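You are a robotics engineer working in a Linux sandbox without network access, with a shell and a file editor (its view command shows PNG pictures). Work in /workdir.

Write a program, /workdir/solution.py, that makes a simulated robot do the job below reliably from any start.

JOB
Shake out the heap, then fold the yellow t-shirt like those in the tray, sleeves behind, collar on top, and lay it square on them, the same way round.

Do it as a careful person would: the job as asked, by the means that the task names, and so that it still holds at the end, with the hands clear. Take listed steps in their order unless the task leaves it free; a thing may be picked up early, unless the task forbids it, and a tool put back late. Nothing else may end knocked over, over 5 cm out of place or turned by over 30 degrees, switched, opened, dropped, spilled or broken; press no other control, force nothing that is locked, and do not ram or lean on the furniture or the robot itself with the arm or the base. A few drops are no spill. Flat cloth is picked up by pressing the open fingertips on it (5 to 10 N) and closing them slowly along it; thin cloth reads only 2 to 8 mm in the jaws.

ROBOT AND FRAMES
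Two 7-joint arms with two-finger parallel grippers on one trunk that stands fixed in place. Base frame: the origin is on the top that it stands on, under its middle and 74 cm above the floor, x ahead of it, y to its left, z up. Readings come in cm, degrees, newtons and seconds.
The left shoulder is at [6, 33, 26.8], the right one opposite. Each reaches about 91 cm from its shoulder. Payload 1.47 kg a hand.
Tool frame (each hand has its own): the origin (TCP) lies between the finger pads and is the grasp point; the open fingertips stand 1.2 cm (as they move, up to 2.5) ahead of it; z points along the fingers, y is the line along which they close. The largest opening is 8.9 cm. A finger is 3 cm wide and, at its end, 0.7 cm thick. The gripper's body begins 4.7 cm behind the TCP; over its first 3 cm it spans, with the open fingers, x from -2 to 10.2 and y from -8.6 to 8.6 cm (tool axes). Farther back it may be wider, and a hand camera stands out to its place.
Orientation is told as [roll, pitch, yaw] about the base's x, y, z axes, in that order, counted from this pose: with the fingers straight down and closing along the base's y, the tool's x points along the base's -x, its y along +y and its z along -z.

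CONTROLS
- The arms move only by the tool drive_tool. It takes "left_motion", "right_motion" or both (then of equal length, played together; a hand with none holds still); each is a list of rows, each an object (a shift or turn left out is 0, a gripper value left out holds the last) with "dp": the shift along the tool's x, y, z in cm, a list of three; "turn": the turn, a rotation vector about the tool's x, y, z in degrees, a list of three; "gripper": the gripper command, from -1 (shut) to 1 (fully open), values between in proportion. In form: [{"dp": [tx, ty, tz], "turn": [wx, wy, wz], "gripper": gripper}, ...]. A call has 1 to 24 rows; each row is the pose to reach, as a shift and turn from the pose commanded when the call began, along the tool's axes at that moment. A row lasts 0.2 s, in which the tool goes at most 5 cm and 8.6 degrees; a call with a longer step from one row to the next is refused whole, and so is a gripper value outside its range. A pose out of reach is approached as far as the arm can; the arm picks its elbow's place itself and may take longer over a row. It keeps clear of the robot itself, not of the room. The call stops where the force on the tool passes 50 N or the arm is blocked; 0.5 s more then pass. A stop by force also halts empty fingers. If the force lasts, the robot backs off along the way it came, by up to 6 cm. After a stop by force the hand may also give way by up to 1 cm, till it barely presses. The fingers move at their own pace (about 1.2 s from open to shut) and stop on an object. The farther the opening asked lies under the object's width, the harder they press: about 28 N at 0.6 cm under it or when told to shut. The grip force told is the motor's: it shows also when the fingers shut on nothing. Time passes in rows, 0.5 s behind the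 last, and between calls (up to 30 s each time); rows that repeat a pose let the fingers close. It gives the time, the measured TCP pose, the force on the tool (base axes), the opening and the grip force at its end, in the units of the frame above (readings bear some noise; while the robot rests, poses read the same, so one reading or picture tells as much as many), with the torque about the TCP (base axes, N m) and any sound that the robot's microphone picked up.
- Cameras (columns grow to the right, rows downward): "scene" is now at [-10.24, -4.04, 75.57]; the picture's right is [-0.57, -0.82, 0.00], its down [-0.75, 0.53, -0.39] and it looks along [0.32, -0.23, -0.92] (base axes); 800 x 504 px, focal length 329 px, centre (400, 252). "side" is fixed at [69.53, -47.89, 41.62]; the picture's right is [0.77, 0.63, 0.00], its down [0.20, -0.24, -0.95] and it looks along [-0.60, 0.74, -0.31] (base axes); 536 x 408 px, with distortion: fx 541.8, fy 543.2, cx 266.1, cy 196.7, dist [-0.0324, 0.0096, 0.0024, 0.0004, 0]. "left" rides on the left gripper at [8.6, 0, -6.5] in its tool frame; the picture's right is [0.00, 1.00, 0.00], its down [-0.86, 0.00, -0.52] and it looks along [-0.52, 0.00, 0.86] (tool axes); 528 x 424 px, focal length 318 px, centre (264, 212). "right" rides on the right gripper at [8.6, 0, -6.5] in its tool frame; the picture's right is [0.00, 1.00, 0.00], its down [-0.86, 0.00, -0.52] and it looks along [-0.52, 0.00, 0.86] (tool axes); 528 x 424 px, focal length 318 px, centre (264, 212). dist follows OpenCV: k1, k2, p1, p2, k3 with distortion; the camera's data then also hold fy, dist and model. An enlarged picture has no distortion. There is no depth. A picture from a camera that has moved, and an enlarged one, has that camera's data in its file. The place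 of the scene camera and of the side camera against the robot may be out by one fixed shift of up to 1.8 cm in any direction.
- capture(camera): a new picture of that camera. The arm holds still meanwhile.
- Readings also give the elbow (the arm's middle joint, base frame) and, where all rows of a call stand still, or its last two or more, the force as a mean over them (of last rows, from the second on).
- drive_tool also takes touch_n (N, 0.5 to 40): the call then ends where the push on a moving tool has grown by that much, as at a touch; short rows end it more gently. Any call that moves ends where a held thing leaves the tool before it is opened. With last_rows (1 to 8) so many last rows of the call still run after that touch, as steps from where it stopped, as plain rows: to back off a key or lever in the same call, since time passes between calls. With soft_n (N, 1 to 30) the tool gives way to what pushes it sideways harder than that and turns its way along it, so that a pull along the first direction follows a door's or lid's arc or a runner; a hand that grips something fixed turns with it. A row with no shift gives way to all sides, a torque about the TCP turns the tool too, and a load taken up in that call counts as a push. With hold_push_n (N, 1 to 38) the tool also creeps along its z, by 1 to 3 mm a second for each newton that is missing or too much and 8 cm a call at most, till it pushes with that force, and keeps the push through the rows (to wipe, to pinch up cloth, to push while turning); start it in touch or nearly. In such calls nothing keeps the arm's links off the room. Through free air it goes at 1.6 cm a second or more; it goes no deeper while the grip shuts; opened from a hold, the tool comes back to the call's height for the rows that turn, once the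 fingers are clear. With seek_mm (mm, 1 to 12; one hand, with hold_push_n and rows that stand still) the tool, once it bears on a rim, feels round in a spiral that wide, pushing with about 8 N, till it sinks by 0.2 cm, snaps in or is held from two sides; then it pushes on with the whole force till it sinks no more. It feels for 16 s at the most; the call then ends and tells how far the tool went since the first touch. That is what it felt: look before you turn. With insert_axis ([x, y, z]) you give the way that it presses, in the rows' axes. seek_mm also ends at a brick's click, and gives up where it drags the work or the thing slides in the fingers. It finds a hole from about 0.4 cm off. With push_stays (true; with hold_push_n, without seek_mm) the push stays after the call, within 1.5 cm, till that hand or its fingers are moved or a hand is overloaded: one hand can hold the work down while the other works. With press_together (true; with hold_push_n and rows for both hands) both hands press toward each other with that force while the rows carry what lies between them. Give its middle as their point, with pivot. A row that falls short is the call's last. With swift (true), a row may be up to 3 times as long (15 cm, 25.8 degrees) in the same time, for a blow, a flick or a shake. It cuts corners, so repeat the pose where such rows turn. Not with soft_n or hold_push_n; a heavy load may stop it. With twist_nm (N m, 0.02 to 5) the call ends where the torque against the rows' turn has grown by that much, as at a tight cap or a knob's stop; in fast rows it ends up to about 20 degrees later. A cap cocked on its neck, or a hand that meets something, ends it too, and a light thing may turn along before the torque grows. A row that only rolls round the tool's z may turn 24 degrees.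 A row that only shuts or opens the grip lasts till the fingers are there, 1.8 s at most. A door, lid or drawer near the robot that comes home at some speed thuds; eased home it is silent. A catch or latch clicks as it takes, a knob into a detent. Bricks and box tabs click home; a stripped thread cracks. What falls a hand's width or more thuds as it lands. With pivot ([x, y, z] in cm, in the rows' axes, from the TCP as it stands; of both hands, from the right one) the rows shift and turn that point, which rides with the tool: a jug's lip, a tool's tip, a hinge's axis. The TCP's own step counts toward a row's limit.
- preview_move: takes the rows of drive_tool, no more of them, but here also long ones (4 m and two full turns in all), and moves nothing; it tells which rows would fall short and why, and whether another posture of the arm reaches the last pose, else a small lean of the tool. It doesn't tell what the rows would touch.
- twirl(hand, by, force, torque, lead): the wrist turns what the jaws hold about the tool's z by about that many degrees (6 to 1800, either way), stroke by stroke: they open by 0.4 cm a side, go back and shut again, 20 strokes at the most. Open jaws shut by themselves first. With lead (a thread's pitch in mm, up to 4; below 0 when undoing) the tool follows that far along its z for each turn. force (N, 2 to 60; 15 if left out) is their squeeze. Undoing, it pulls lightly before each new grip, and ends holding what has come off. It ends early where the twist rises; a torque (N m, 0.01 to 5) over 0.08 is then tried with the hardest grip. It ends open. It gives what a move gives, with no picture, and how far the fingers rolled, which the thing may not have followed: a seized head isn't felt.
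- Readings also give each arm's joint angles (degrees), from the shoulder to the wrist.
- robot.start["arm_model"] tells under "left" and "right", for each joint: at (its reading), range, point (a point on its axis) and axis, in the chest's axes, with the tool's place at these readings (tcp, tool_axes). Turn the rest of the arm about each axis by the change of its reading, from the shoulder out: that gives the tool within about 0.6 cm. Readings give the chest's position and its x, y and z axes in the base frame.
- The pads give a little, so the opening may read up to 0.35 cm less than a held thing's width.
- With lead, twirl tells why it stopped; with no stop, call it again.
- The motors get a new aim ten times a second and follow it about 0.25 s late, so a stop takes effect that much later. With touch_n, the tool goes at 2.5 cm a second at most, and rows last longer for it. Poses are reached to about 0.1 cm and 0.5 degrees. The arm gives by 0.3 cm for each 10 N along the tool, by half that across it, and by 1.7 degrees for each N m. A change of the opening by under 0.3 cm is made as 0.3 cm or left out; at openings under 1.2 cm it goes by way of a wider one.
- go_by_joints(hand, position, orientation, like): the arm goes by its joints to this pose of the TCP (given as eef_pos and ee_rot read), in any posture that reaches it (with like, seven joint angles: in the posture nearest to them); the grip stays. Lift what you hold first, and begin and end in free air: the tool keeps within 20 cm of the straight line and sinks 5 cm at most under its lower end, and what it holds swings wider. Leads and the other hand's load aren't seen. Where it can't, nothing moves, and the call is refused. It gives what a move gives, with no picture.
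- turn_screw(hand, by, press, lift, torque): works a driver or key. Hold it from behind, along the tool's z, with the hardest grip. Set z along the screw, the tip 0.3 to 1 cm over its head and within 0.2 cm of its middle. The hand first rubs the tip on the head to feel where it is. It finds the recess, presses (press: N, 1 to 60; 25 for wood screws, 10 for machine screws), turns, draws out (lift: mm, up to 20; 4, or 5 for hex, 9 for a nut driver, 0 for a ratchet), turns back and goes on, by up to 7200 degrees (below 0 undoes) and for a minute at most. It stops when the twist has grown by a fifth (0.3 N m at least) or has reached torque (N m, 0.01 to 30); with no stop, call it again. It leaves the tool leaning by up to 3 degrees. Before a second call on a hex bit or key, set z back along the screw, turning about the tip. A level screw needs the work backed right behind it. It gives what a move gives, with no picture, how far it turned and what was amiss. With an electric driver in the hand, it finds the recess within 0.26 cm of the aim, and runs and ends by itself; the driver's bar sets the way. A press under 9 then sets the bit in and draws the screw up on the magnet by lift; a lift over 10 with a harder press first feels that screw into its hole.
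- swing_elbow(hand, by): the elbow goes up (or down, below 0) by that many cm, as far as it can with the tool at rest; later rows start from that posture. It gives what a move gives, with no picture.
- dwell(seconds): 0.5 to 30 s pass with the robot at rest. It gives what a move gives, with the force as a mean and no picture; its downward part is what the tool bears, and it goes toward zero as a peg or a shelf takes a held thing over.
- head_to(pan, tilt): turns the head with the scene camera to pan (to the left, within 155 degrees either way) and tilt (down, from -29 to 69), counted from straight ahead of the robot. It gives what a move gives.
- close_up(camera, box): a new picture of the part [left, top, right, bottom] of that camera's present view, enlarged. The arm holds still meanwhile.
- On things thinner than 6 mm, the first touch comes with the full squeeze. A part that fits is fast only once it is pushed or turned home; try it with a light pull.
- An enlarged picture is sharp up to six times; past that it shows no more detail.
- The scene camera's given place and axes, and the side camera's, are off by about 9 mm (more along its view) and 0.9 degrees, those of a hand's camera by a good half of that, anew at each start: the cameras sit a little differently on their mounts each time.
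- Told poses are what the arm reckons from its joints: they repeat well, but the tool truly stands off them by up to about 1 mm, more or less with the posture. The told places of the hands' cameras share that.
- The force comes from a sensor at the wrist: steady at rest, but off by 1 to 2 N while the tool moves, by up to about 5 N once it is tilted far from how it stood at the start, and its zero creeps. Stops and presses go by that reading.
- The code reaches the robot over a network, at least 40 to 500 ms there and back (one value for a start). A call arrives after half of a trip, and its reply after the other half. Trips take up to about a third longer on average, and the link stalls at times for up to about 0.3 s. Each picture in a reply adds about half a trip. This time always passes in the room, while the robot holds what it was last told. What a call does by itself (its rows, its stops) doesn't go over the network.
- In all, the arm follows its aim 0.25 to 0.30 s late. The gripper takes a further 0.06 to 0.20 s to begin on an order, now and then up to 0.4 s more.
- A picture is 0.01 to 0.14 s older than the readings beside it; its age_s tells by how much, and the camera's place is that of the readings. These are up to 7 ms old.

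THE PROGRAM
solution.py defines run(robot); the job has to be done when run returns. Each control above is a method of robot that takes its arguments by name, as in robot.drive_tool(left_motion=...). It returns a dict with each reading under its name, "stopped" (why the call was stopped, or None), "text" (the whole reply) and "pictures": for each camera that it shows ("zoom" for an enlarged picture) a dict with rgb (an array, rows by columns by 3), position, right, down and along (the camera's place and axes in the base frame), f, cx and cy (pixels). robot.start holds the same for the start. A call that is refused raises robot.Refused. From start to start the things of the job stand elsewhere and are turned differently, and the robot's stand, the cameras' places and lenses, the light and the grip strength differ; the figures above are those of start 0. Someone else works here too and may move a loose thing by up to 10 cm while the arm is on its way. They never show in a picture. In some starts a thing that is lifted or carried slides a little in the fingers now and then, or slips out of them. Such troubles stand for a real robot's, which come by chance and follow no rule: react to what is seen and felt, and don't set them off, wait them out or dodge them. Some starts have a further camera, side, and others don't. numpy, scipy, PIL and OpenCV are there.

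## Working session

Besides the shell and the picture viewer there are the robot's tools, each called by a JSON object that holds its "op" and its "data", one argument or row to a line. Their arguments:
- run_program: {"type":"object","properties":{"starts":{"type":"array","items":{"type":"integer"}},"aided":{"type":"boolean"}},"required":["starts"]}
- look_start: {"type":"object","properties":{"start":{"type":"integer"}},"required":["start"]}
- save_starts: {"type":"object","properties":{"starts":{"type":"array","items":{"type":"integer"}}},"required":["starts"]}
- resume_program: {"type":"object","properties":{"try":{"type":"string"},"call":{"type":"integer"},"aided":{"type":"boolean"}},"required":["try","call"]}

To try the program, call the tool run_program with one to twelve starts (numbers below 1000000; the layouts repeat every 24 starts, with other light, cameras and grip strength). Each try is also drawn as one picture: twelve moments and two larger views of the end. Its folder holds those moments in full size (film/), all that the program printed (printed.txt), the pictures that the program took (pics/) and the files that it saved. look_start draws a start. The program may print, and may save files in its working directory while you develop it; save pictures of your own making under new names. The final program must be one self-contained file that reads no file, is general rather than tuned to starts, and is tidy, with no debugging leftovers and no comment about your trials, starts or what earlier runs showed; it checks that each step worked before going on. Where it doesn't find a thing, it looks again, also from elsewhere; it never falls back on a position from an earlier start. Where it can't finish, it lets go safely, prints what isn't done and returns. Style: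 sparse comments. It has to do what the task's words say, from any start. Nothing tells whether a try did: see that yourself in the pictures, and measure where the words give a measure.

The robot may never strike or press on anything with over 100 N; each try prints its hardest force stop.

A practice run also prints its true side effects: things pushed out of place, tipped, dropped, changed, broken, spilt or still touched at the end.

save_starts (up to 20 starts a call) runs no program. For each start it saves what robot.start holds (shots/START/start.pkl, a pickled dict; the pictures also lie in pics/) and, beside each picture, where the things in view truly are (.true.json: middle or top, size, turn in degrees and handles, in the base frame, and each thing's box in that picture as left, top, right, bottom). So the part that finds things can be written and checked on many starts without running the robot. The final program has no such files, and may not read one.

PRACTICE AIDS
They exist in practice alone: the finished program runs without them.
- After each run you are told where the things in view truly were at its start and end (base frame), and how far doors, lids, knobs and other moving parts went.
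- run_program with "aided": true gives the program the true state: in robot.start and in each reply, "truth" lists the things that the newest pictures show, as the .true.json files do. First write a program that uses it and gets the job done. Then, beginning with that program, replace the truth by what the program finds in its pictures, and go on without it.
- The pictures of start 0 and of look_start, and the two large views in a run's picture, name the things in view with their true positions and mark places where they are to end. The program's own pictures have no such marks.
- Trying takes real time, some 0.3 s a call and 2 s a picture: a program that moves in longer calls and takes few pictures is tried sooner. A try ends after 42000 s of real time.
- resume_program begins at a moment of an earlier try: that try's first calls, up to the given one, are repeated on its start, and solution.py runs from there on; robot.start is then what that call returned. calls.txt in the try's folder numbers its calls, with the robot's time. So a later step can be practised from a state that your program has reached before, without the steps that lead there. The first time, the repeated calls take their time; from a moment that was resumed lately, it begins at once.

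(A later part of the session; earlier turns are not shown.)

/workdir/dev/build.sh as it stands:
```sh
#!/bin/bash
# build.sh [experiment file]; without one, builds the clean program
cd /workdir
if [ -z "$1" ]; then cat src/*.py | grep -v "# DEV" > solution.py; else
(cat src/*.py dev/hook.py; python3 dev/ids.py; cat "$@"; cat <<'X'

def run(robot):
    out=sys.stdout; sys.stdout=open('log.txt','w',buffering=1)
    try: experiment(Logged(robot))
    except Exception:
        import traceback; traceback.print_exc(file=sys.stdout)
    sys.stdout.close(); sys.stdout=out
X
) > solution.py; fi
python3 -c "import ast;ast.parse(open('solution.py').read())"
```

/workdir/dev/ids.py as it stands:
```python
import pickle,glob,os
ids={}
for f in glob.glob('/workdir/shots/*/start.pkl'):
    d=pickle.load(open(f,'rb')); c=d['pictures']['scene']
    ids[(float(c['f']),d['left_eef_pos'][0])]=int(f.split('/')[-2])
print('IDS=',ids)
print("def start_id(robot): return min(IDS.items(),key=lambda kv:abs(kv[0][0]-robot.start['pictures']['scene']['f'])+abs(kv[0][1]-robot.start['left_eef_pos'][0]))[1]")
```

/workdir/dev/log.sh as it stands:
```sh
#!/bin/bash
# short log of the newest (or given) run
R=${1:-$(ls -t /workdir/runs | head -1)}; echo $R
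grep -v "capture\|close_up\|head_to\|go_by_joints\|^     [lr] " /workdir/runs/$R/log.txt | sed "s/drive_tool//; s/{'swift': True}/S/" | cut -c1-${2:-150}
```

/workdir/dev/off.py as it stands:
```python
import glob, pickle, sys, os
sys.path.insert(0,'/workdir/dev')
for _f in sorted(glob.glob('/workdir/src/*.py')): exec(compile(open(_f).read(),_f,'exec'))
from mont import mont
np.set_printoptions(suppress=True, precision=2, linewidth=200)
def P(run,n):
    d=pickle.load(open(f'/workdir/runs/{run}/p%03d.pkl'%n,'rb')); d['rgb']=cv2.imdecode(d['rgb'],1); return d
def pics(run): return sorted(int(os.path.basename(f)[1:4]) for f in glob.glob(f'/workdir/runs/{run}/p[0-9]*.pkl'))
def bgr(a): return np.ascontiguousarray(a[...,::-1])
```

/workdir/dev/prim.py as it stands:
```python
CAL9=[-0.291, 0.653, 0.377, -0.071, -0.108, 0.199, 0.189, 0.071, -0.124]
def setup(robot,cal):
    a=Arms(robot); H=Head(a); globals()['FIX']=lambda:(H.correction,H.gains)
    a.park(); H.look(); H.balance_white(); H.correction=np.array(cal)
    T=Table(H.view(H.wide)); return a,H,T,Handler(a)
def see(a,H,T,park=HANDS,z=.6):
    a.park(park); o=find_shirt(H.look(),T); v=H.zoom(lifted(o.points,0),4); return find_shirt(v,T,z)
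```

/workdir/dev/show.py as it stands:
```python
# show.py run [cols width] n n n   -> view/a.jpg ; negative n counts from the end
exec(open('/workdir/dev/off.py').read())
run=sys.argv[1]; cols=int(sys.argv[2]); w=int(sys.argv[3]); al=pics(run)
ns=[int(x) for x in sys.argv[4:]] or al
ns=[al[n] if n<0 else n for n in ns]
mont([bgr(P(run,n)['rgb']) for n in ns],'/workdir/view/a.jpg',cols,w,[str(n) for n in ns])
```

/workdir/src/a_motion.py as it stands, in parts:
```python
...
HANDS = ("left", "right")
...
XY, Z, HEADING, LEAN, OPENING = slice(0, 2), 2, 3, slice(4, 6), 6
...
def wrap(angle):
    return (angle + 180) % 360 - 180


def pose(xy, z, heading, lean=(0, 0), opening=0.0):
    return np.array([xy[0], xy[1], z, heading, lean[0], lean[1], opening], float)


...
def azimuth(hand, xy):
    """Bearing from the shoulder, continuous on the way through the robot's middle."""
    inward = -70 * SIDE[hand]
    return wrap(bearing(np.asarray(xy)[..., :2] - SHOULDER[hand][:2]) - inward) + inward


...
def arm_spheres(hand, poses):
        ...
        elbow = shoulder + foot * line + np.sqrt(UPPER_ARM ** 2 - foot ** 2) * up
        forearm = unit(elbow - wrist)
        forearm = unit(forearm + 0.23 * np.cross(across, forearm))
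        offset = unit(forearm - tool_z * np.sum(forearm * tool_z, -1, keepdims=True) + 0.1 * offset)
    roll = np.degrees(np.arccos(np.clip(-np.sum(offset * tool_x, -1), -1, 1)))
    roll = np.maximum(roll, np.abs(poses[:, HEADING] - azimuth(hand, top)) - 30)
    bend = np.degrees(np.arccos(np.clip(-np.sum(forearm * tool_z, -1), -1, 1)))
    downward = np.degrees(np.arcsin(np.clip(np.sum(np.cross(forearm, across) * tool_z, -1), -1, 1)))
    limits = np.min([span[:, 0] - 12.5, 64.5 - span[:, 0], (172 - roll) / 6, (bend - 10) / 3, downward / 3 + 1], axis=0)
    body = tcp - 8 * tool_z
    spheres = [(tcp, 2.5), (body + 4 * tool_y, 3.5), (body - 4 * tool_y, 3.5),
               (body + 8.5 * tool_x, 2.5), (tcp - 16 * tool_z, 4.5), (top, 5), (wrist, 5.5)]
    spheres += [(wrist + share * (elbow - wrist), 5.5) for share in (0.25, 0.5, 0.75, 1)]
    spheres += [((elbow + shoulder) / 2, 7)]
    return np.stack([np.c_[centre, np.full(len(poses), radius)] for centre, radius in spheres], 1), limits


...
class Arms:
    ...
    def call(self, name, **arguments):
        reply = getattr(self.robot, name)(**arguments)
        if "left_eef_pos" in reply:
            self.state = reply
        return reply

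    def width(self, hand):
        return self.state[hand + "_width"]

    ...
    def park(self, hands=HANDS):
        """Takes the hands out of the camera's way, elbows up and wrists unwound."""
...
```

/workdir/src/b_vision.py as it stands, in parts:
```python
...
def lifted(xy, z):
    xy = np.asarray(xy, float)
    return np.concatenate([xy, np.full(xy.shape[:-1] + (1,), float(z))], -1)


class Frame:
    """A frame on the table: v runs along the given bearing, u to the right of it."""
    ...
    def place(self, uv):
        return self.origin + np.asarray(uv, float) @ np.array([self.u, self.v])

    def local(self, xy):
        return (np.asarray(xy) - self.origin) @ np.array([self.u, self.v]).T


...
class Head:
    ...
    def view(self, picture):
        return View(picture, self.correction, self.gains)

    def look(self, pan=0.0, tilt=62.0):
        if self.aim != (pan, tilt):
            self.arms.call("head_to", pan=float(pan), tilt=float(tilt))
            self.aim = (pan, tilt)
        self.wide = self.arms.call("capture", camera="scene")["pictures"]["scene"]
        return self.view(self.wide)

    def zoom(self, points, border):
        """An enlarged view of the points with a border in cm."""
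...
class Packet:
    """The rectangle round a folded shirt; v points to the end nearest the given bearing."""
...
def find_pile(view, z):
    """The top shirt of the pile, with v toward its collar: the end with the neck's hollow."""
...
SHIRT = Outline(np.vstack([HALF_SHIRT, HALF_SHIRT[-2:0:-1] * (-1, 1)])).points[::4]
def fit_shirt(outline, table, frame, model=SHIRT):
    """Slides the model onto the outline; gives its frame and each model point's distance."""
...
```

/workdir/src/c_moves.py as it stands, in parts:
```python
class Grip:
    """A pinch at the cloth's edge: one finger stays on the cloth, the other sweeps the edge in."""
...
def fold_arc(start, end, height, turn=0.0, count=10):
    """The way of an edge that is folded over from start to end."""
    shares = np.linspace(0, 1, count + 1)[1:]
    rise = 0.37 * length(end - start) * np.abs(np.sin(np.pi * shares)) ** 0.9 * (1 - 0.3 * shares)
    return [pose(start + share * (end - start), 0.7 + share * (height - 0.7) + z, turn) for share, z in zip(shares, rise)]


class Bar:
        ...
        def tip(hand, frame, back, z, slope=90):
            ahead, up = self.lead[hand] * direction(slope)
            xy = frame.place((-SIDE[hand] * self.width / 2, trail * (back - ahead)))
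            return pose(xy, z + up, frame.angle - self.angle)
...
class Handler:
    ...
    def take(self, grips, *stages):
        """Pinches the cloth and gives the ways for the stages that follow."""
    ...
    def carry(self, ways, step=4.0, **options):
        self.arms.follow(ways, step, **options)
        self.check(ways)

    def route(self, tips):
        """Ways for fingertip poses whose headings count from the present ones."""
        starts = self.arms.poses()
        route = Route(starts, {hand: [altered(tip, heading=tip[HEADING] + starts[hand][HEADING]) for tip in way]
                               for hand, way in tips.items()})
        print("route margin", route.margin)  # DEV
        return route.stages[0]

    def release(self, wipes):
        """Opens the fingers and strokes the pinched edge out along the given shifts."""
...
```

View /workdir/view/a.jpg

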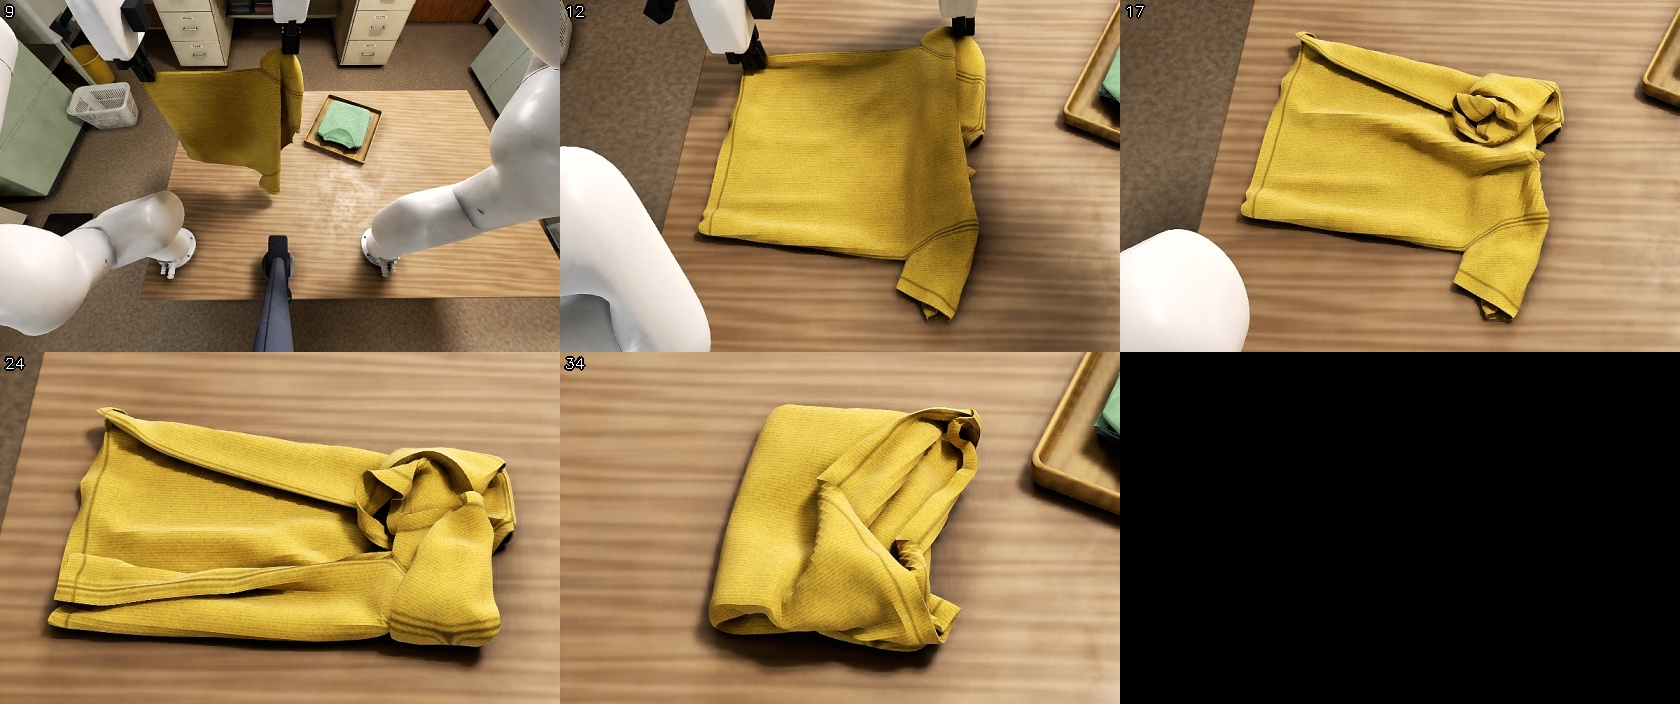

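```bash
cd /workdir
cat > dev/e5.py <<'E'
def body(cut):
    P=np.array(SHIRT); P=P[(np.abs(P[:,0])<12.5)|(P[:,1]<24)]
    P[:,0]=np.clip(P[:,0],*cut); return P
def half(F):
    G={h:Grip(F.place((u,0)),-F.v,3,1.0) for h,u in(('left',-6.5),('right',6.5))}
    return G,[{h:fold_arc(G[h].point,G[h].point+36*F.v,4) for h in G}]
def experiment(robot):
    a,H,T,K=setup(robot,CAL9); o=see(a,H,T); F=Frame((35,30),-90); cut=[-30,30]
    for s,shift in((-1,(10,4)),(1,(-2,0))):
        F,d=fit_shirt(o,T,F,body(cut)); L=F.local(o.points); c=L[np.argmax(L@(s,-.25))]; print('fit',F.origin,F.angle,d.mean(),d.max(),c); n=s*F.u
        G={'left':Grip(F.place((s*15.6,2.5)),n),'right':Grip(F.place(c+((0,1.5) if s<0 else (-.3,-1.5))),n)}
        pull={h:[pose(G[h].point+np.array(shift)*t,z,0) for t,z in((.1,1.2),(.5,1.2),(1,1.0))] for h in G}
        K.carry(K.take(G,pull)[0],2.5)
        o=see(a,H,T,()); F,d=fit_shirt(o,T,Frame(F.origin+shift,F.angle),body(cut)); print('fit',F.origin,F.angle,d.mean(),d.max())
        tips={}
        for h in HANDS:
            p=a.tip(h)[XY]; u,v=F.local(p); print(u,v); tips[h]=fold_arc(p,F.place((s*20-u,v)),1.9 if s<0 or h=='left' else 3)
        K.carry(K.route(tips)); K.release({h:-4*n for h in HANDS}); o=see(a,H,T); cut[s>0]=s*9.4
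    F,d=fit_shirt(o,T,F,body(cut)); print('fit',F.origin,F.angle,d.mean(),d.max())
    a.call('dwell',seconds=.5)
    G,st=half(F); K.carry(K.take(G,*st)[0]); K.release({h:4*F.v for h in HANDS}); o=see(a,H,T)
    a.call('dwell',seconds=.5)
E
dev/build.sh dev/prim.py dev/e5.py
```

```text
(no output)
```

{"op": "resume_program", "data": {
  "try": "runs/010_start9",
  "call": 37,
  "aided": true
}}

```text
start 9: the program ran to its end; ended at 91 s after 4 calls; force stops 0; side effects: none; picture: runs/013_start9/film.png
truly, at the start (base frame, cm): yellow t-shirt middle [50.7, 9.1, 3.2], its own corners (two of the hem, then the upper outer ends) [[58.6, 9.5, 0.1], [51.4, 8.6, 0.1], [45.8, 18.9, 0.1], [56.2, 1.4, 0.1]], the middle of its top edge [42.3, 11.3, 0.5], 20% lying open; folded green t-shirt middle [54.1, -27.3, 3.6], turned 65.0 degrees
truly, at the end (base frame, cm): yellow t-shirt middle [34.8, 8.0, 0.5], its own corners (two of the hem, then the upper outer ends) [[19.6, 30.5, 0.3], [50.3, 29.9, 0.3], [52.1, -1.9, 0.7], [14.4, -0.6, 0.1]], the middle of its top edge [34.3, -11.7, 0.5], 92% lying open; folded green t-shirt middle [54.1, -27.3, 3.6], turned 65.0 degrees; folded blue t-shirt middle [54.3, -28.2, 1.5], turned 63.0 degrees; clothes tray middle [54.2, -27.7, 1.3], turned -26.0 degrees
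```

```bash
cd /workdir; R=$(ls -t runs | head -1); dev/log.sh | grep -v margin; python3 dev/show.py $R 3 560 -9 -7 -5 -3 -1
```

```text
013_start9
fit [35.3 30.3] -91.60965638916403 0.4061934299603132 1.3570360225069542 [-15.9   1.7]
Traceback (most recent call last):
  File "solution.py", line 825, in run
    try: experiment(Logged(robot))
         ~~~~~~~~~~^^^^^^^^^^^^^^^
  File "solution.py", line 812, in experiment
    K.carry(K.take(G,pull)[0],2.5)
            ~~~~~~^^^^^^^^
  File "solution.py", line 723, in take
    raise Setback("the cloth is out of reach")
<run_path>.Setback: the cloth is out of reachTraceback (most recent call last):
  File "/workdir/dev/show.py", line 5, in <module>
    ns=[al[n] if n<0 else n for n in ns]
        ~~^^^
IndexError: list index out of range
```

View /workdir/view/a.jpg

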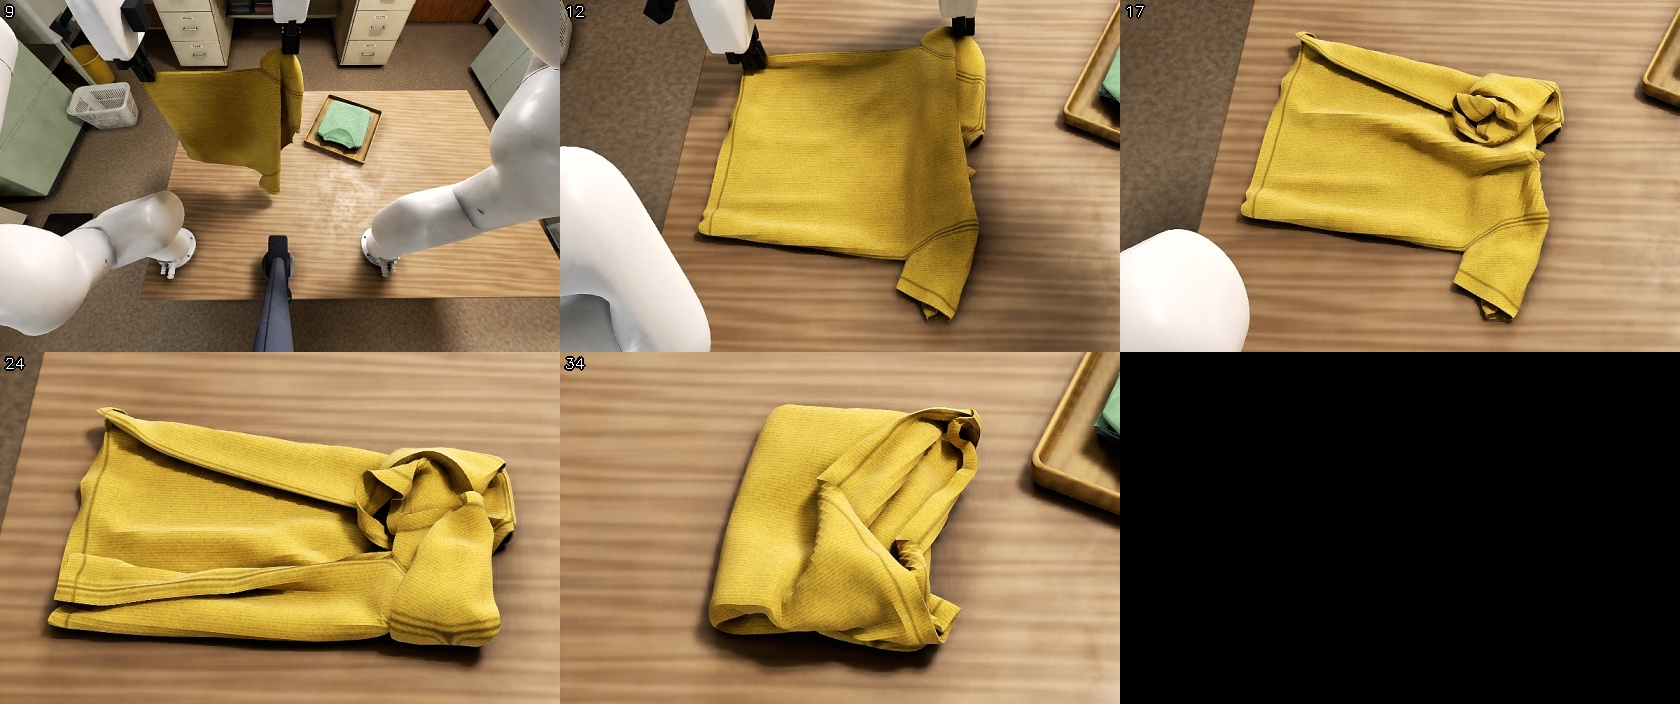

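```bash
cd /workdir; sed -i 's/c=L\[np.argmax(L@(s,-.25))\]/L=L[L[:,1]>24]; c=L[np.argmax(L@(s,0))]/' dev/e5.py; dev/build.sh dev/prim.py dev/e5.py; grep -c "L\[:,1\]>24" solution.py
```

```text
1
```

{"op": "resume_program", "data": {
  "try": "runs/010_start9",
  "call": 37,
  "aided": true
}}

```text
start 9: the program ran to its end; ended at 154 s after 35 calls; force stops 0; side effects: none; picture: runs/014_start9/film.png
truly, at the start (base frame, cm): yellow t-shirt middle [50.7, 9.1, 3.2], its own corners (two of the hem, then the upper outer ends) [[58.6, 9.5, 0.1], [51.4, 8.6, 0.1], [45.8, 18.9, 0.1], [56.2, 1.4, 0.1]], the middle of its top edge [42.3, 11.3, 0.5], 20% lying open; folded green t-shirt middle [54.1, -27.3, 3.6], turned 65.0 degrees
truly, at the end (base frame, cm): yellow t-shirt middle [42.4, 3.0, 1.4], its own corners (two of the hem, then the upper outer ends) [[36.8, -8.1, 0.5], [47.5, -9.6, 0.2], [45.1, 2.5, 1.1], [45.7, 0.4, 1.5]], the middle of its top edge [42.5, -7.1, 0.2], 27% lying open; folded green t-shirt middle [54.1, -27.3, 3.6], turned 65.0 degrees; folded blue t-shirt middle [54.3, -28.2, 1.5], turned 63.0 degrees; clothes tray middle [54.2, -27.7, 1.3], turned -26.0 degrees
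```

```bash
cd /workdir; R=$(ls -t runs | head -1); dev/log.sh | grep -v margin; python3 dev/show.py $R 3 560 -9 -7 -5 -3 -1
```

```text
014_start9
fit [35.3 30.3] -91.60965638916403 0.4061934299603132 1.3570360225069542 [-21.5  30. ]
#5  [13] S T25 t 94.2  
     T [[[19.6, 30.5, 0.3], [50.3, 29.8, 0.2], [52.1, -1.9, 0.1], [14.4, -0.6, 0.1]], [34.4, -11.7, 0.5], 0.92, 3.4]
#6  [8] {'hold_push_n': 6} T71 t 96.7  
     T [[[19.6, 30.5, 0.3], [49.8, 29.7, 0.9], [52.1, -1.8, 0.1], [14.4, -0.6, 0.1]], [34.5, -11.6, 0.5], 0.91, 3.4]
#7  [6] {} T109 t 98.8  
     T [[[28.3, 34.4, 0.2], [59.2, 33.9, 1.2], [61.1, 2.2, 0.2], [20.0, 1.4, 1.6]], [43.2, -7.4, 0.5], 0.95, 2.4]
fit [43.5 34.4] -91.22893020590602 0.5476047779236112 1.998413700191706
-14.776832775884957 2.632886735967616
-20.548864294803046 31.823413090216075
#10  [10] {} T170 t 102.5  
     T [[[28.3, 34.5, 0.2], [49.7, 34.0, 2.4], [45.3, 3.2, 2.4], [20.0, 1.4, 1.6]], [43.2, -7.4, 0.5], 0.74, 3.4]
#11  [6] {} T194 t 104.7  
     T [[[28.3, 34.5, 0.2], [47.6, 34.5, 2.4], [45.8, 3.0, 2.5], [20.0, 1.4, 1.6]], [43.2, -7.4, 0.5], 0.74, 2.9]
#12  [10] S T203 t 108.4  
fit [43.4 34.8] -90.56109707737848 0.30498170057549967 1.1081422196685546 [23.5 33. ]
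#15  [13] S T221 t 112.9  
     T [[[28.1, 34.7, 0.2], [47.6, 34.5, 2.4], [45.8, 3.0, 2.5], [20.3, 1.2, 1.3]], [43.2, -7.4, 0.5], 0.74, 2.9]
#16  [8] {'hold_push_n': 6} T257 t 115.3  
     T [[[30.0, 35.0, 0.5], [47.6, 34.5, 2.4], [45.8, 3.0, 2.5], [22.1, 1.3, 1.4]], [43.2, -7.4, 0.5], 0.72, 2.9]
#17  [3] {} T298 t 117.6  
     T [[[28.0, 35.0, 0.9], [46.6, 34.6, 2.4], [45.0, 3.2, 2.5], [20.0, 1.1, 2.0]], [42.6, -7.2, 0.5], 0.75, 2.9]
fit [42.6 34.5] -90.41145683543718 2.047349538530557 13.1035114262032
14.538884132671884 2.2257674960905915
22.31430601224608 31.228050880209786
#20  [11] {} T372 t 121.7  
     T [[[37.0, 35.0, 2.1], [46.7, 34.6, 2.4], [45.8, 2.9, 2.3], [44.7, 0.8, 4.1]], [42.6, -7.2, 0.5], 0.53, 4.8]
#21  [6] {} T396 t 123.7  
     T [[[37.5, 34.8, 1.9], [46.7, 34.6, 2.4], [45.6, 2.9, 1.4], [46.3, 1.6, 3.2]], [42.6, -7.2, 0.5], 0.53, 3.5]
#22  [10] S T402 t 126.8  
fit [42.6 35. ] -90.09419600004875 0.28576479797710536 0.7067455621516099
#25 dwell [] {'seconds': 0.5} T409 t 128.9  
#26  [19] S T429 t 133.8  
     T [[[37.7, 34.1, 2.5], [47.0, 34.6, 2.5], [45.6, 2.9, 1.4], [46.3, 1.6, 3.2]], [42.6, -7.2, 0.5], 0.53, 3.5]
#27  [8] {'hold_push_n': 6} T479 t 136.4  
     T [[[37.7, 32.1, 2.2], [47.6, 32.5, 3.6], [45.6, 3.2, 1.4], [46.2, 1.9, 3.2]], [42.5, -7.0, 0.5], 0.51, 3.6]
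#28  [20] {} T576 t 141.2  
     T [[[37.8, -4.2, 4.7], [47.5, -2.8, 6.9], [45.1, 2.4, 1.0], [45.7, 0.2, 1.3]], [42.5, -7.1, 0.5], 0.25, 6.9]
#29  [8] {} T618 t 143.8  
     T [[[36.8, -8.1, 0.5], [47.5, -9.6, 0.2], [45.1, 2.5, 1.1], [45.7, 0.4, 1.5]], [42.5, -7.1, 0.2], 0.27, 5.1]
#30  [15] S T628 t 148.2  
#35 dwell [] {'seconds': 0.5} T643 t 153.5  
```

View /workdir/view/a.jpg

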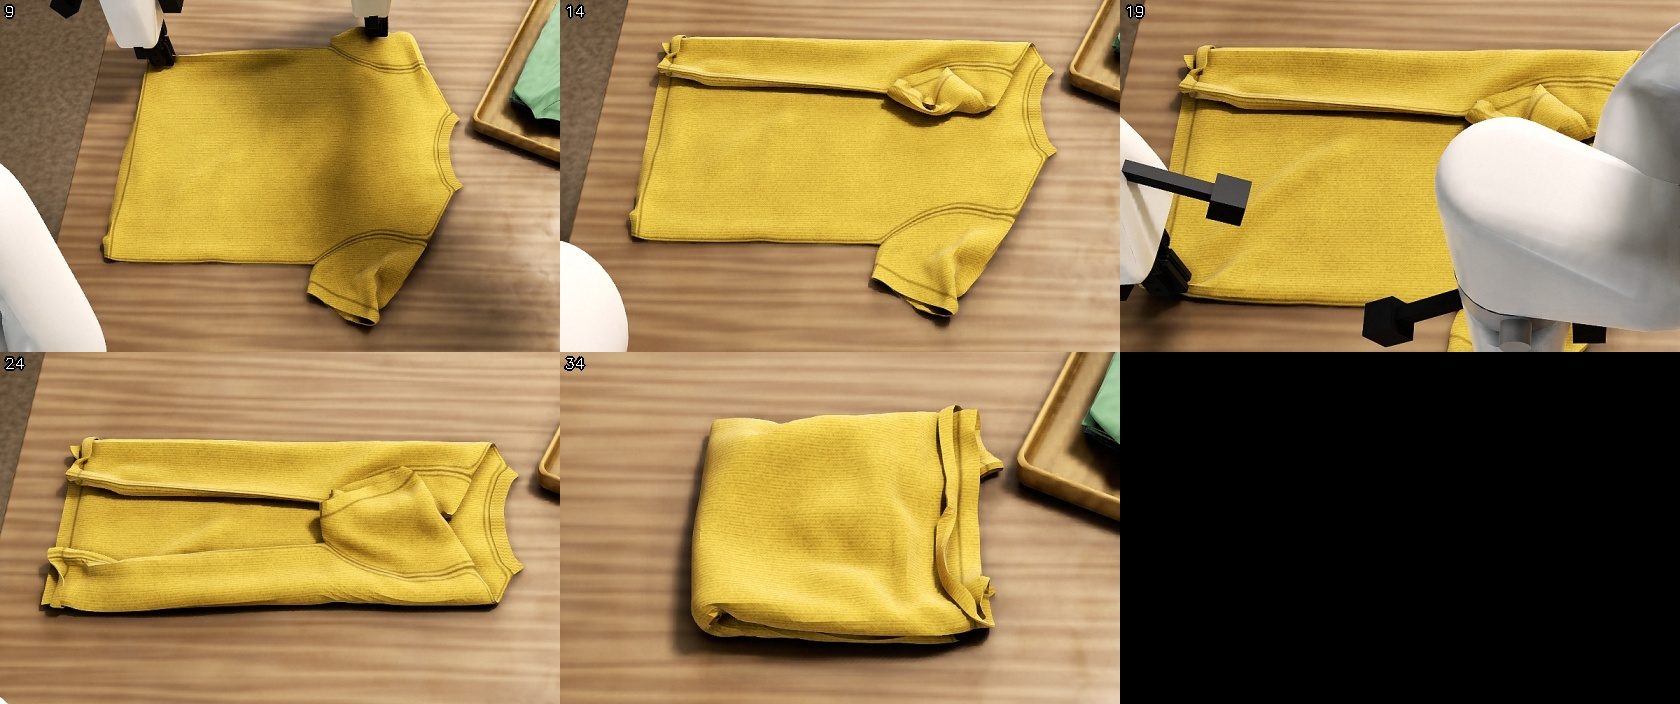

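```bash
cd /workdir
tail -1 runs/014_start9/calls.txt; python3 - <<'E'
s=open('src/a_motion.py').read()
s=s.replace("""    limits = np.min([span[:, 0] - 12.5, 64.5 - span[:, 0], (172 - roll) / 6, (bend - 10) / 3, downward / 3 + 1], axis=0)
""","""    limits = np.min([span[:, 0] - 12.5, 64.5 - span[:, 0], (172 - roll) / 6, (bend - 10) / 3,
                     downward / 3 + 1, (183 - np.abs(azimuth(hand, top))) / 3], axis=0)
""")
open('src/a_motion.py','w').write(s)
E
cat > dev/e6.py <<'E'
def experiment(robot):
    a,H,T,K=setup(robot,CAL9); o=see(a,H,T,z=2)
    pk=Packet(o,-90); print('packet',pk.frame.origin,pk.frame.angle,pk.size,pk.fill)
    pile=find_pile(H.view(H.wide),4.4); pile=find_pile(H.zoom(lifted(pile.outline.points,4),6),4.4); print('pile',pile.frame.origin,pile.frame.angle,pile.size)
    g=Grip((42.5,-7.4),pk.frame.v,3.5,0.9); P=pile.frame; turn=wrap(P.angle+180-pk.frame.angle); Lh=19.5; end=P.place((0,pile.size[1]/2-3.5))
    up=[pose(g.point-g.normal*b,z,0) for b,z in((1,4),(6,11),(14,20),(16,30))]
    lay=[pose(end-P.v*b*Lh,4.7+1.8+z*Lh,turn,P.v*l) for b,z,l in((1,1.2,0),(1,.95,0),(.78,.8,10),(.52,.56,20),(.28,.3,30),(.1,.1,35),(0,0,35))]
    u,m,l=K.take({'right':g},{'right':up},{'right':lay[:1]},{'right':lay[1:]})
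    K.carry(u,3); print(a.width('right')); H.zoom(a.tip('right')[:3]-(0,0,10),20); a.call('capture',camera='side')
    K.carry(m,3); K.carry(l,2); H.zoom(lifted(pile.outline.points,4),8)
    K.release({'right':4*P.v}); a.park(); H.look(); H.zoom(lifted(pile.outline.points,4),6); a.call('capture',camera='side')
    print([t for t in a.call('dwell',seconds=.5)['truth'] if 'shirt' in t['name']])
E
dev/build.sh dev/prim.py dev/e6.py
```

```text
72 153.5 s dwell
```

{"op": "resume_program", "data": {
  "try": "runs/014_start9",
  "call": 72,
  "aided": true
}}

```text
start 9: the program ran to its end; ended at 187 s after 20 calls; force stops 0; side effects: none; picture: runs/015_start9/film.png
truly, at the start (base frame, cm): yellow t-shirt middle [50.7, 9.1, 3.2], its own corners (two of the hem, then the upper outer ends) [[58.6, 9.5, 0.1], [51.4, 8.6, 0.1], [45.8, 18.9, 0.1], [56.2, 1.4, 0.1]], the middle of its top edge [42.3, 11.3, 0.5], 20% lying open; folded green t-shirt middle [54.1, -27.3, 3.6], turned 65.0 degrees
truly, at the end (base frame, cm): yellow t-shirt middle [56.5, -22.3, 5.2], its own corners (two of the hem, then the upper outer ends) [[54.4, -28.3, 6.4], [56.8, -20.1, 8.7], [59.9, -15.8, 3.3], [59.5, -13.9, 1.8]], the middle of its top edge [55.5, -9.5, 0.5], 29% lying open; folded green t-shirt middle [54.1, -27.3, 3.6], turned 65.0 degrees; folded blue t-shirt middle [54.3, -28.2, 1.5], turned 63.0 degrees; clothes tray middle [54.2, -27.7, 1.3], turned -26.0 degrees
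```

```bash
cd /workdir; R=$(ls -t runs | head -1); dev/log.sh $R 900; python3 dev/show.py $R 3 560 -6 -5 -4 -2 -1
```

```text
015_start9
packet [42.3  1.6] -90.84160112198268 [20.3 22. ] 0.8619511573203034
pile [ 53.5 -27. ] 156.52032935867652 [18.  22.1]
take margin 3.9194789923637967
#6  [13] S T29 t 160.3  
     T [[[36.8, -8.1, 0.5], [47.5, -9.6, 0.2], [45.1, 2.5, 1.1], [45.7, 0.4, 1.4]], [42.5, -7.2, 0.2], 0.27, 5.1]
#7  [8] {'hold_push_n': 6} T77 t 162.8  
     T [[[37.1, -7.9, 0.5], [47.0, -9.3, 0.2], [45.1, 2.6, 1.1], [45.8, 0.5, 1.4]], [42.6, -6.4, 0.6], 0.26, 5.0]
#8  [14] {} T141 t 166.4  
     T [[[43.4, 10.0, 21.3], [42.1, 7.9, 22.0], [45.6, 4.5, 2.0], [46.4, 2.2, 2.0]], [42.4, -4.2, 0.5], 0.21, 32.3]
0.4
#11  [17] {} T221 t 171.6  
     T [[[63.8, -30.7, 21.9], [71.2, -32.3, 21.2], [59.9, -15.9, 3.4], [59.6, -13.9, 2.3]], [55.5, -9.6, 0.6], 0.25, 32.4]
#12  [19] {} T306 t 176.3  
     T [[[54.3, -28.3, 6.4], [56.7, -20.2, 8.7], [59.9, -15.8, 3.3], [59.5, -13.9, 1.8]], [55.4, -9.5, 0.5], 0.29, 9.7]
route margin 9.442104830871301
#14  [11] {} T364 t 179.8  
     T [[[54.4, -28.3, 6.4], [56.8, -20.1, 8.7], [59.9, -15.8, 3.3], [59.5, -13.9, 1.8]], [55.5, -9.5, 0.5], 0.29, 9.6]
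#15  [10] S T369 t 182.6  
#20 dwell [] {'seconds': 0.5} T381 t 186.7  
[{'name': 'yellow t-shirt', 'centre': [56.5, -22.3, 5.2], 'corners': [[44.4, -25.5, 6.6], [54.8, -35.1, 5.4], [67.4, -22.6, 5.3], [57.0, -8.5, 0.9]], 'top_z': 9.6, 'own_corners': [[54.4, -28.3, 6.4], [56.8, -20.1, 8.7], [59.9, -15.8, 3.3], [59.5, -13.9, 1.8]], 'lies_open': 0.29, 'neck': [55.5, -9.5, 0.5]}, {'name': 'folded green t-shirt', 'centre': [54.1, -27.3, 3.6], 'size': [18.9, 22.9, 2.1], 'yaw': 65.0, 'tilt': 0, 'foot_top_z': [2.6, 4.7]}, {'name': 'folded blue t-shirt', 'centre': [54.3, -28.2, 1.5], 'size': [18.9, 22.9, 2.1], 'yaw': 63.0, 'tilt': 0, 'foot_top_z': [0.3, 2.7]}]
```

```bash
cd /workdir; for r in 014 015; do grep -B3 -A7 hold_push runs/${r}_start9/log.txt | grep "^     [lr] \|hold_push" | cut -c1-90; done; python3 dev/show.py 015_start9 3 500 -6 -5 -2
```

```text
     l [50.67, 27.21, 3.11] [0.0, -0.2, -92.0] [-0.2, 0.0, 0.1] 4.39 0.1 [-20  19  27 132 
     r [55.94, -1.74, 2.89] [-0.2, 0.1, -91.7] [-0.1, -0.1, 0.3] 4.39 0.3 [ 12  40  23  98
#6 drive_tool [8] {'hold_push_n': 6} T71 t 96.7  
     l [48.79, 27.45, 2.85] [0.4, -0.4, -92.0] [1.5, 0.0, 5.3] 0.33 7.7 [-21  16  27 137 -
     r [53.79, -1.64, 2.83] [0.2, 0.1, -91.7] [1.4, 0.4, 5.1] 0.26 6.4 [ 13  37  23 103 -2
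     l [58.22, 31.48, 3.21] [-0.4, 0.1, -91.4] [-0.1, -0.5, 0.4] 0.26 7.3 [-19  29  22 116
     r [63.36, 2.21, 3.07] [-0.4, -0.2, -91.7] [-0.3, 0.5, 0.1] 0.26 6.2 [ 19  56  21  68 
     l [28.1, 32.77, 3.09] [6.1, 6.3, 89.8] [0.3, -0.5, 1.5] 4.32 0.7 [ 17 -19 -25 173  -5
     r [19.64, 3.59, 3.22] [-0.3, 0.1, -90.5] [0.2, 0.4, 0.0] 4.46 0.1 [ 28  10  40 145 -1
#16 drive_tool [8] {'hold_push_n': 6} T257 t 115.3  
     l [30.33, 32.65, 2.89] [6.1, 6.0, 90.0] [-1.2, -0.3, 6.4] 0.2 22.5 [ 20 -14 -26 169  
     r [22.16, 3.59, 2.74] [-0.1, 0.3, -90.3] [-1.2, 0.3, 4.9] 0.36 3.9 [ 27  13  37 143 -
     l [28.35, 32.67, 3.34] [6.6, 6.5, 89.6] [0.7, -0.2, 0.2] 0.2 28.2 [ 18 -19 -25 172  -
     r [20.09, 3.45, 3.32] [-0.1, 0.2, -90.4] [0.7, 0.0, 0.0] 0.33 3.5 [ 28  10  40 145 -1
     l [49.3, 34.79, 3.17] [6.3, -6.4, 179.4] [0.3, 0.0, -0.1] 5.25 0.0 [ -1  18  -3 130  
     r [35.46, 34.42, 3.39] [9.4, -15.4, -1.1] [0.2, 0.0, 4.1] 5.08 0.3 [ 54  61  25  65 -
#27 drive_tool [8] {'hold_push_n': 6} T479 t 136.4  
     l [49.46, 32.25, 2.95] [6.4, -6.1, 179.4] [0.2, 1.3, 5.3] 0.49 25.1 [  1  18  -2 130 
     r [35.46, 31.89, 3.28] [9.7, -15.5, -1.2] [0.1, 1.9, 6.5] 0.33 10.9 [ 51  55  25  75 
     l [49.46, -2.96, 5.94] [24.7, -13.8, 176.9] [0.8, 0.3, 0.4] 0.4 28.0 [ 17  32  15 106
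     r [35.97, -4.17, 6.41] [-0.4, 0.1, -0.4] [0.2, 0.0, 0.2] 0.26 9.8 [   2    9   42  13
     r [42.6, -6.69, 3.14] [0.0, -0.1, 179.1] [-0.1, 0.6, 0.3] 5.54 0.0 [  3  20  32 132 -
#7 drive_tool [8] {'hold_push_n': 6} T77 t 162.8  
     r [42.69, -3.97, 2.94] [-0.3, 0.0, 179.0] [-0.7, -2.0, 6.5] 0.4 10.3 [  7  23  31 129
     r [42.63, 12.1, 32.25] [0.1, -0.1, 179.1] [0.1, 0.1, -0.7] 0.4 9.6 [ 25  26  37  72 -
```

View /workdir/view/a.jpg

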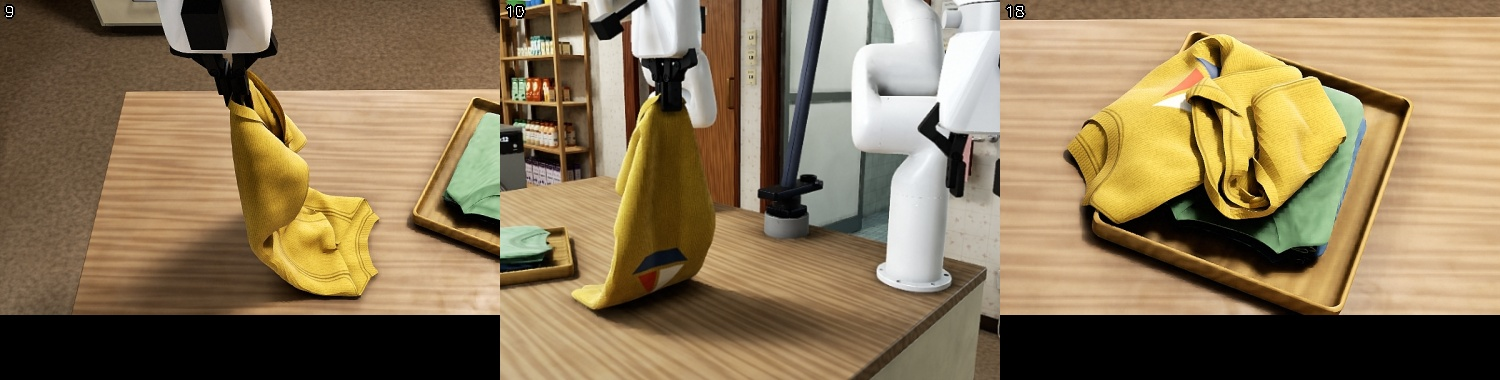

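```bash
cd /workdir
cat > dev/e6.py <<'E'
def experiment(robot):
    a,H,T,K=setup(robot,CAL9); o=see(a,H,T,z=2)
    pk=Packet(o,-90); print('packet',pk.frame.origin,pk.frame.angle,pk.size,pk.fill)
    pile=find_pile(H.view(H.wide),4.4); pile=find_pile(H.zoom(lifted(pile.outline.points,4),6),4.4); print('pile',pile.frame.origin,pile.frame.angle,pile.size)
    g=Grip(pk.frame.place((0,-pk.size[1]/2)),-pk.frame.v,2.8,0.9); P=pile.frame; turn=wrap(P.angle+180-pk.frame.angle); Lh=20.5; end=P.place((0,-pile.size[1]/2+2))
    up=[pose(g.point-g.normal*b,z,0) for b,z in((1,4),(6,11),(14,20),(16,30))]
    lay=[pose(end+P.v*b*Lh,4.7+1.8+z*Lh,turn,-P.v*l) for b,z,l in((1,1.2,0),(1,.95,0),(.78,.8,10),(.52,.56,20),(.28,.3,25),(.1,.1,25),(0,0,25))]
    u,m,l=K.take({'right':g},{'right':up},{'right':lay[:1]},{'right':lay[1:]})
    K.carry(u,3); print(a.width('right')); H.zoom(a.tip('right')[:3]-(0,0,10),20); a.call('capture',camera='side')
    K.carry(m,3); K.carry(l,2); H.zoom(lifted(pile.outline.points,4),8)
    K.release({'right':-4*P.v}); a.park(); H.look(); H.zoom(lifted(pile.outline.points,4),6); a.call('capture',camera='side')
    print([t for t in a.call('dwell',seconds=.5)['truth'] if 'yellow' in t['name']])
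E
dev/build.sh dev/prim.py dev/e6.py
```

```text
(no output)
```

{"op": "resume_program", "data": {
  "try": "runs/014_start9",
  "call": 72,
  "aided": true
}}

```text
start 9: the program ran to its end; ended at 184 s after 19 calls; force stops 0; side effects: none; picture: runs/016_start9/film.png
truly, at the start (base frame, cm): yellow t-shirt middle [50.7, 9.1, 3.2], its own corners (two of the hem, then the upper outer ends) [[58.6, 9.5, 0.1], [51.4, 8.6, 0.1], [45.8, 18.9, 0.1], [56.2, 1.4, 0.1]], the middle of its top edge [42.3, 11.3, 0.5], 20% lying open; folded green t-shirt middle [54.1, -27.3, 3.6], turned 65.0 degrees
truly, at the end (base frame, cm): yellow t-shirt middle [53.5, -27.3, 6.8], its own corners (two of the hem, then the upper outer ends) [[42.5, -31.3, 4.8], [47.2, -20.3, 5.6], [52.9, -24.9, 7.3], [51.6, -24.1, 6.0]], the middle of its top edge [47.2, -24.2, 5.3], 23% lying open; folded green t-shirt middle [54.1, -27.3, 3.6], turned 65.0 degrees; folded blue t-shirt middle [54.3, -28.2, 1.5], turned 63.0 degrees; clothes tray middle [54.2, -27.7, 1.3], turned -26.0 degrees
```

```bash
cd /workdir; R=$(ls -t runs | head -1); dev/log.sh $R 400; python3 dev/show.py $R 3 560 -6 -5 -4 -2 -1
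```

```text
016_start9
packet [42.3  1.6] -90.85774924475558 [20.3 22. ] 0.8623189516396362
pile [ 53.5 -27. ] 156.51158135404344 [18.  22.1]
take margin 4.688826652873956
#6  [15] S T29 t 160.7  
     T [[[36.8, -8.1, 0.5], [47.8, -9.3, 0.3], [45.1, 2.5, 1.1], [45.7, 0.5, 1.6]], [42.5, -7.1, 0.3], 0.26, 4.5]
#7  [8] {'hold_push_n': 6} T78 t 163.2  
     T [[[36.7, -8.0, 0.5], [47.9, -9.1, 0.4], [45.1, 2.4, 1.1], [45.7, 0.5, 1.7]], [42.4, -7.2, 0.3], 0.25, 4.4]
#8  [14] {} T150 t 166.8  
     T [[[35.5, -8.5, 9.1], [46.2, -9.1, 9.1], [43.8, -6.7, 20.1], [44.6, -7.7, 18.5]], [42.6, -8.6, 11.0], 0.11, 31.5]
0.49
#11  [10] {} T225 t 170.6  
     T [[[43.1, -30.1, 9.5], [46.1, -19.1, 9.9], [43.5, -21.0, 20.8], [44.8, -20.8, 19.2]], [44.5, -22.4, 11.8], 0.11, 32.6]
#12  [19] {} T324 t 175.3  
     T [[[42.5, -31.3, 4.8], [47.3, -20.2, 5.6], [53.0, -25.0, 7.2], [51.7, -24.1, 6.1]], [47.3, -24.3, 5.3], 0.23, 11.7]
route margin 9.643656119137283
#14  [9] {} T384 t 178.3  
     T [[[42.5, -31.3, 4.8], [47.2, -20.3, 5.6], [52.9, -24.9, 7.3], [51.6, -24.1, 6.0]], [47.2, -24.2, 5.3], 0.23, 11.7]
#15  [10] S T392 t 181.4  
#19 dwell [] {'seconds': 0.5} T401 t 183.9  
[{'name': 'yellow t-shirt', 'centre': [53.5, -27.3, 6.8], 'corners': [[41.7, -33.4, 7.2], [55.4, -37.9, 6.6], [64.4, -22.6, 8.0], [46.2, -17.1, 6.5]], 'top_z': 11.7, 'own_corners': [[42.5, -31.3, 4.8], [47.2, -20.3, 5.6], [52.9, -24.9, 7.3], [51.6, -24.1, 6.0]], 'lies_open': 0.23, 'neck': [47.2, -24.2, 5.3]}]
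```

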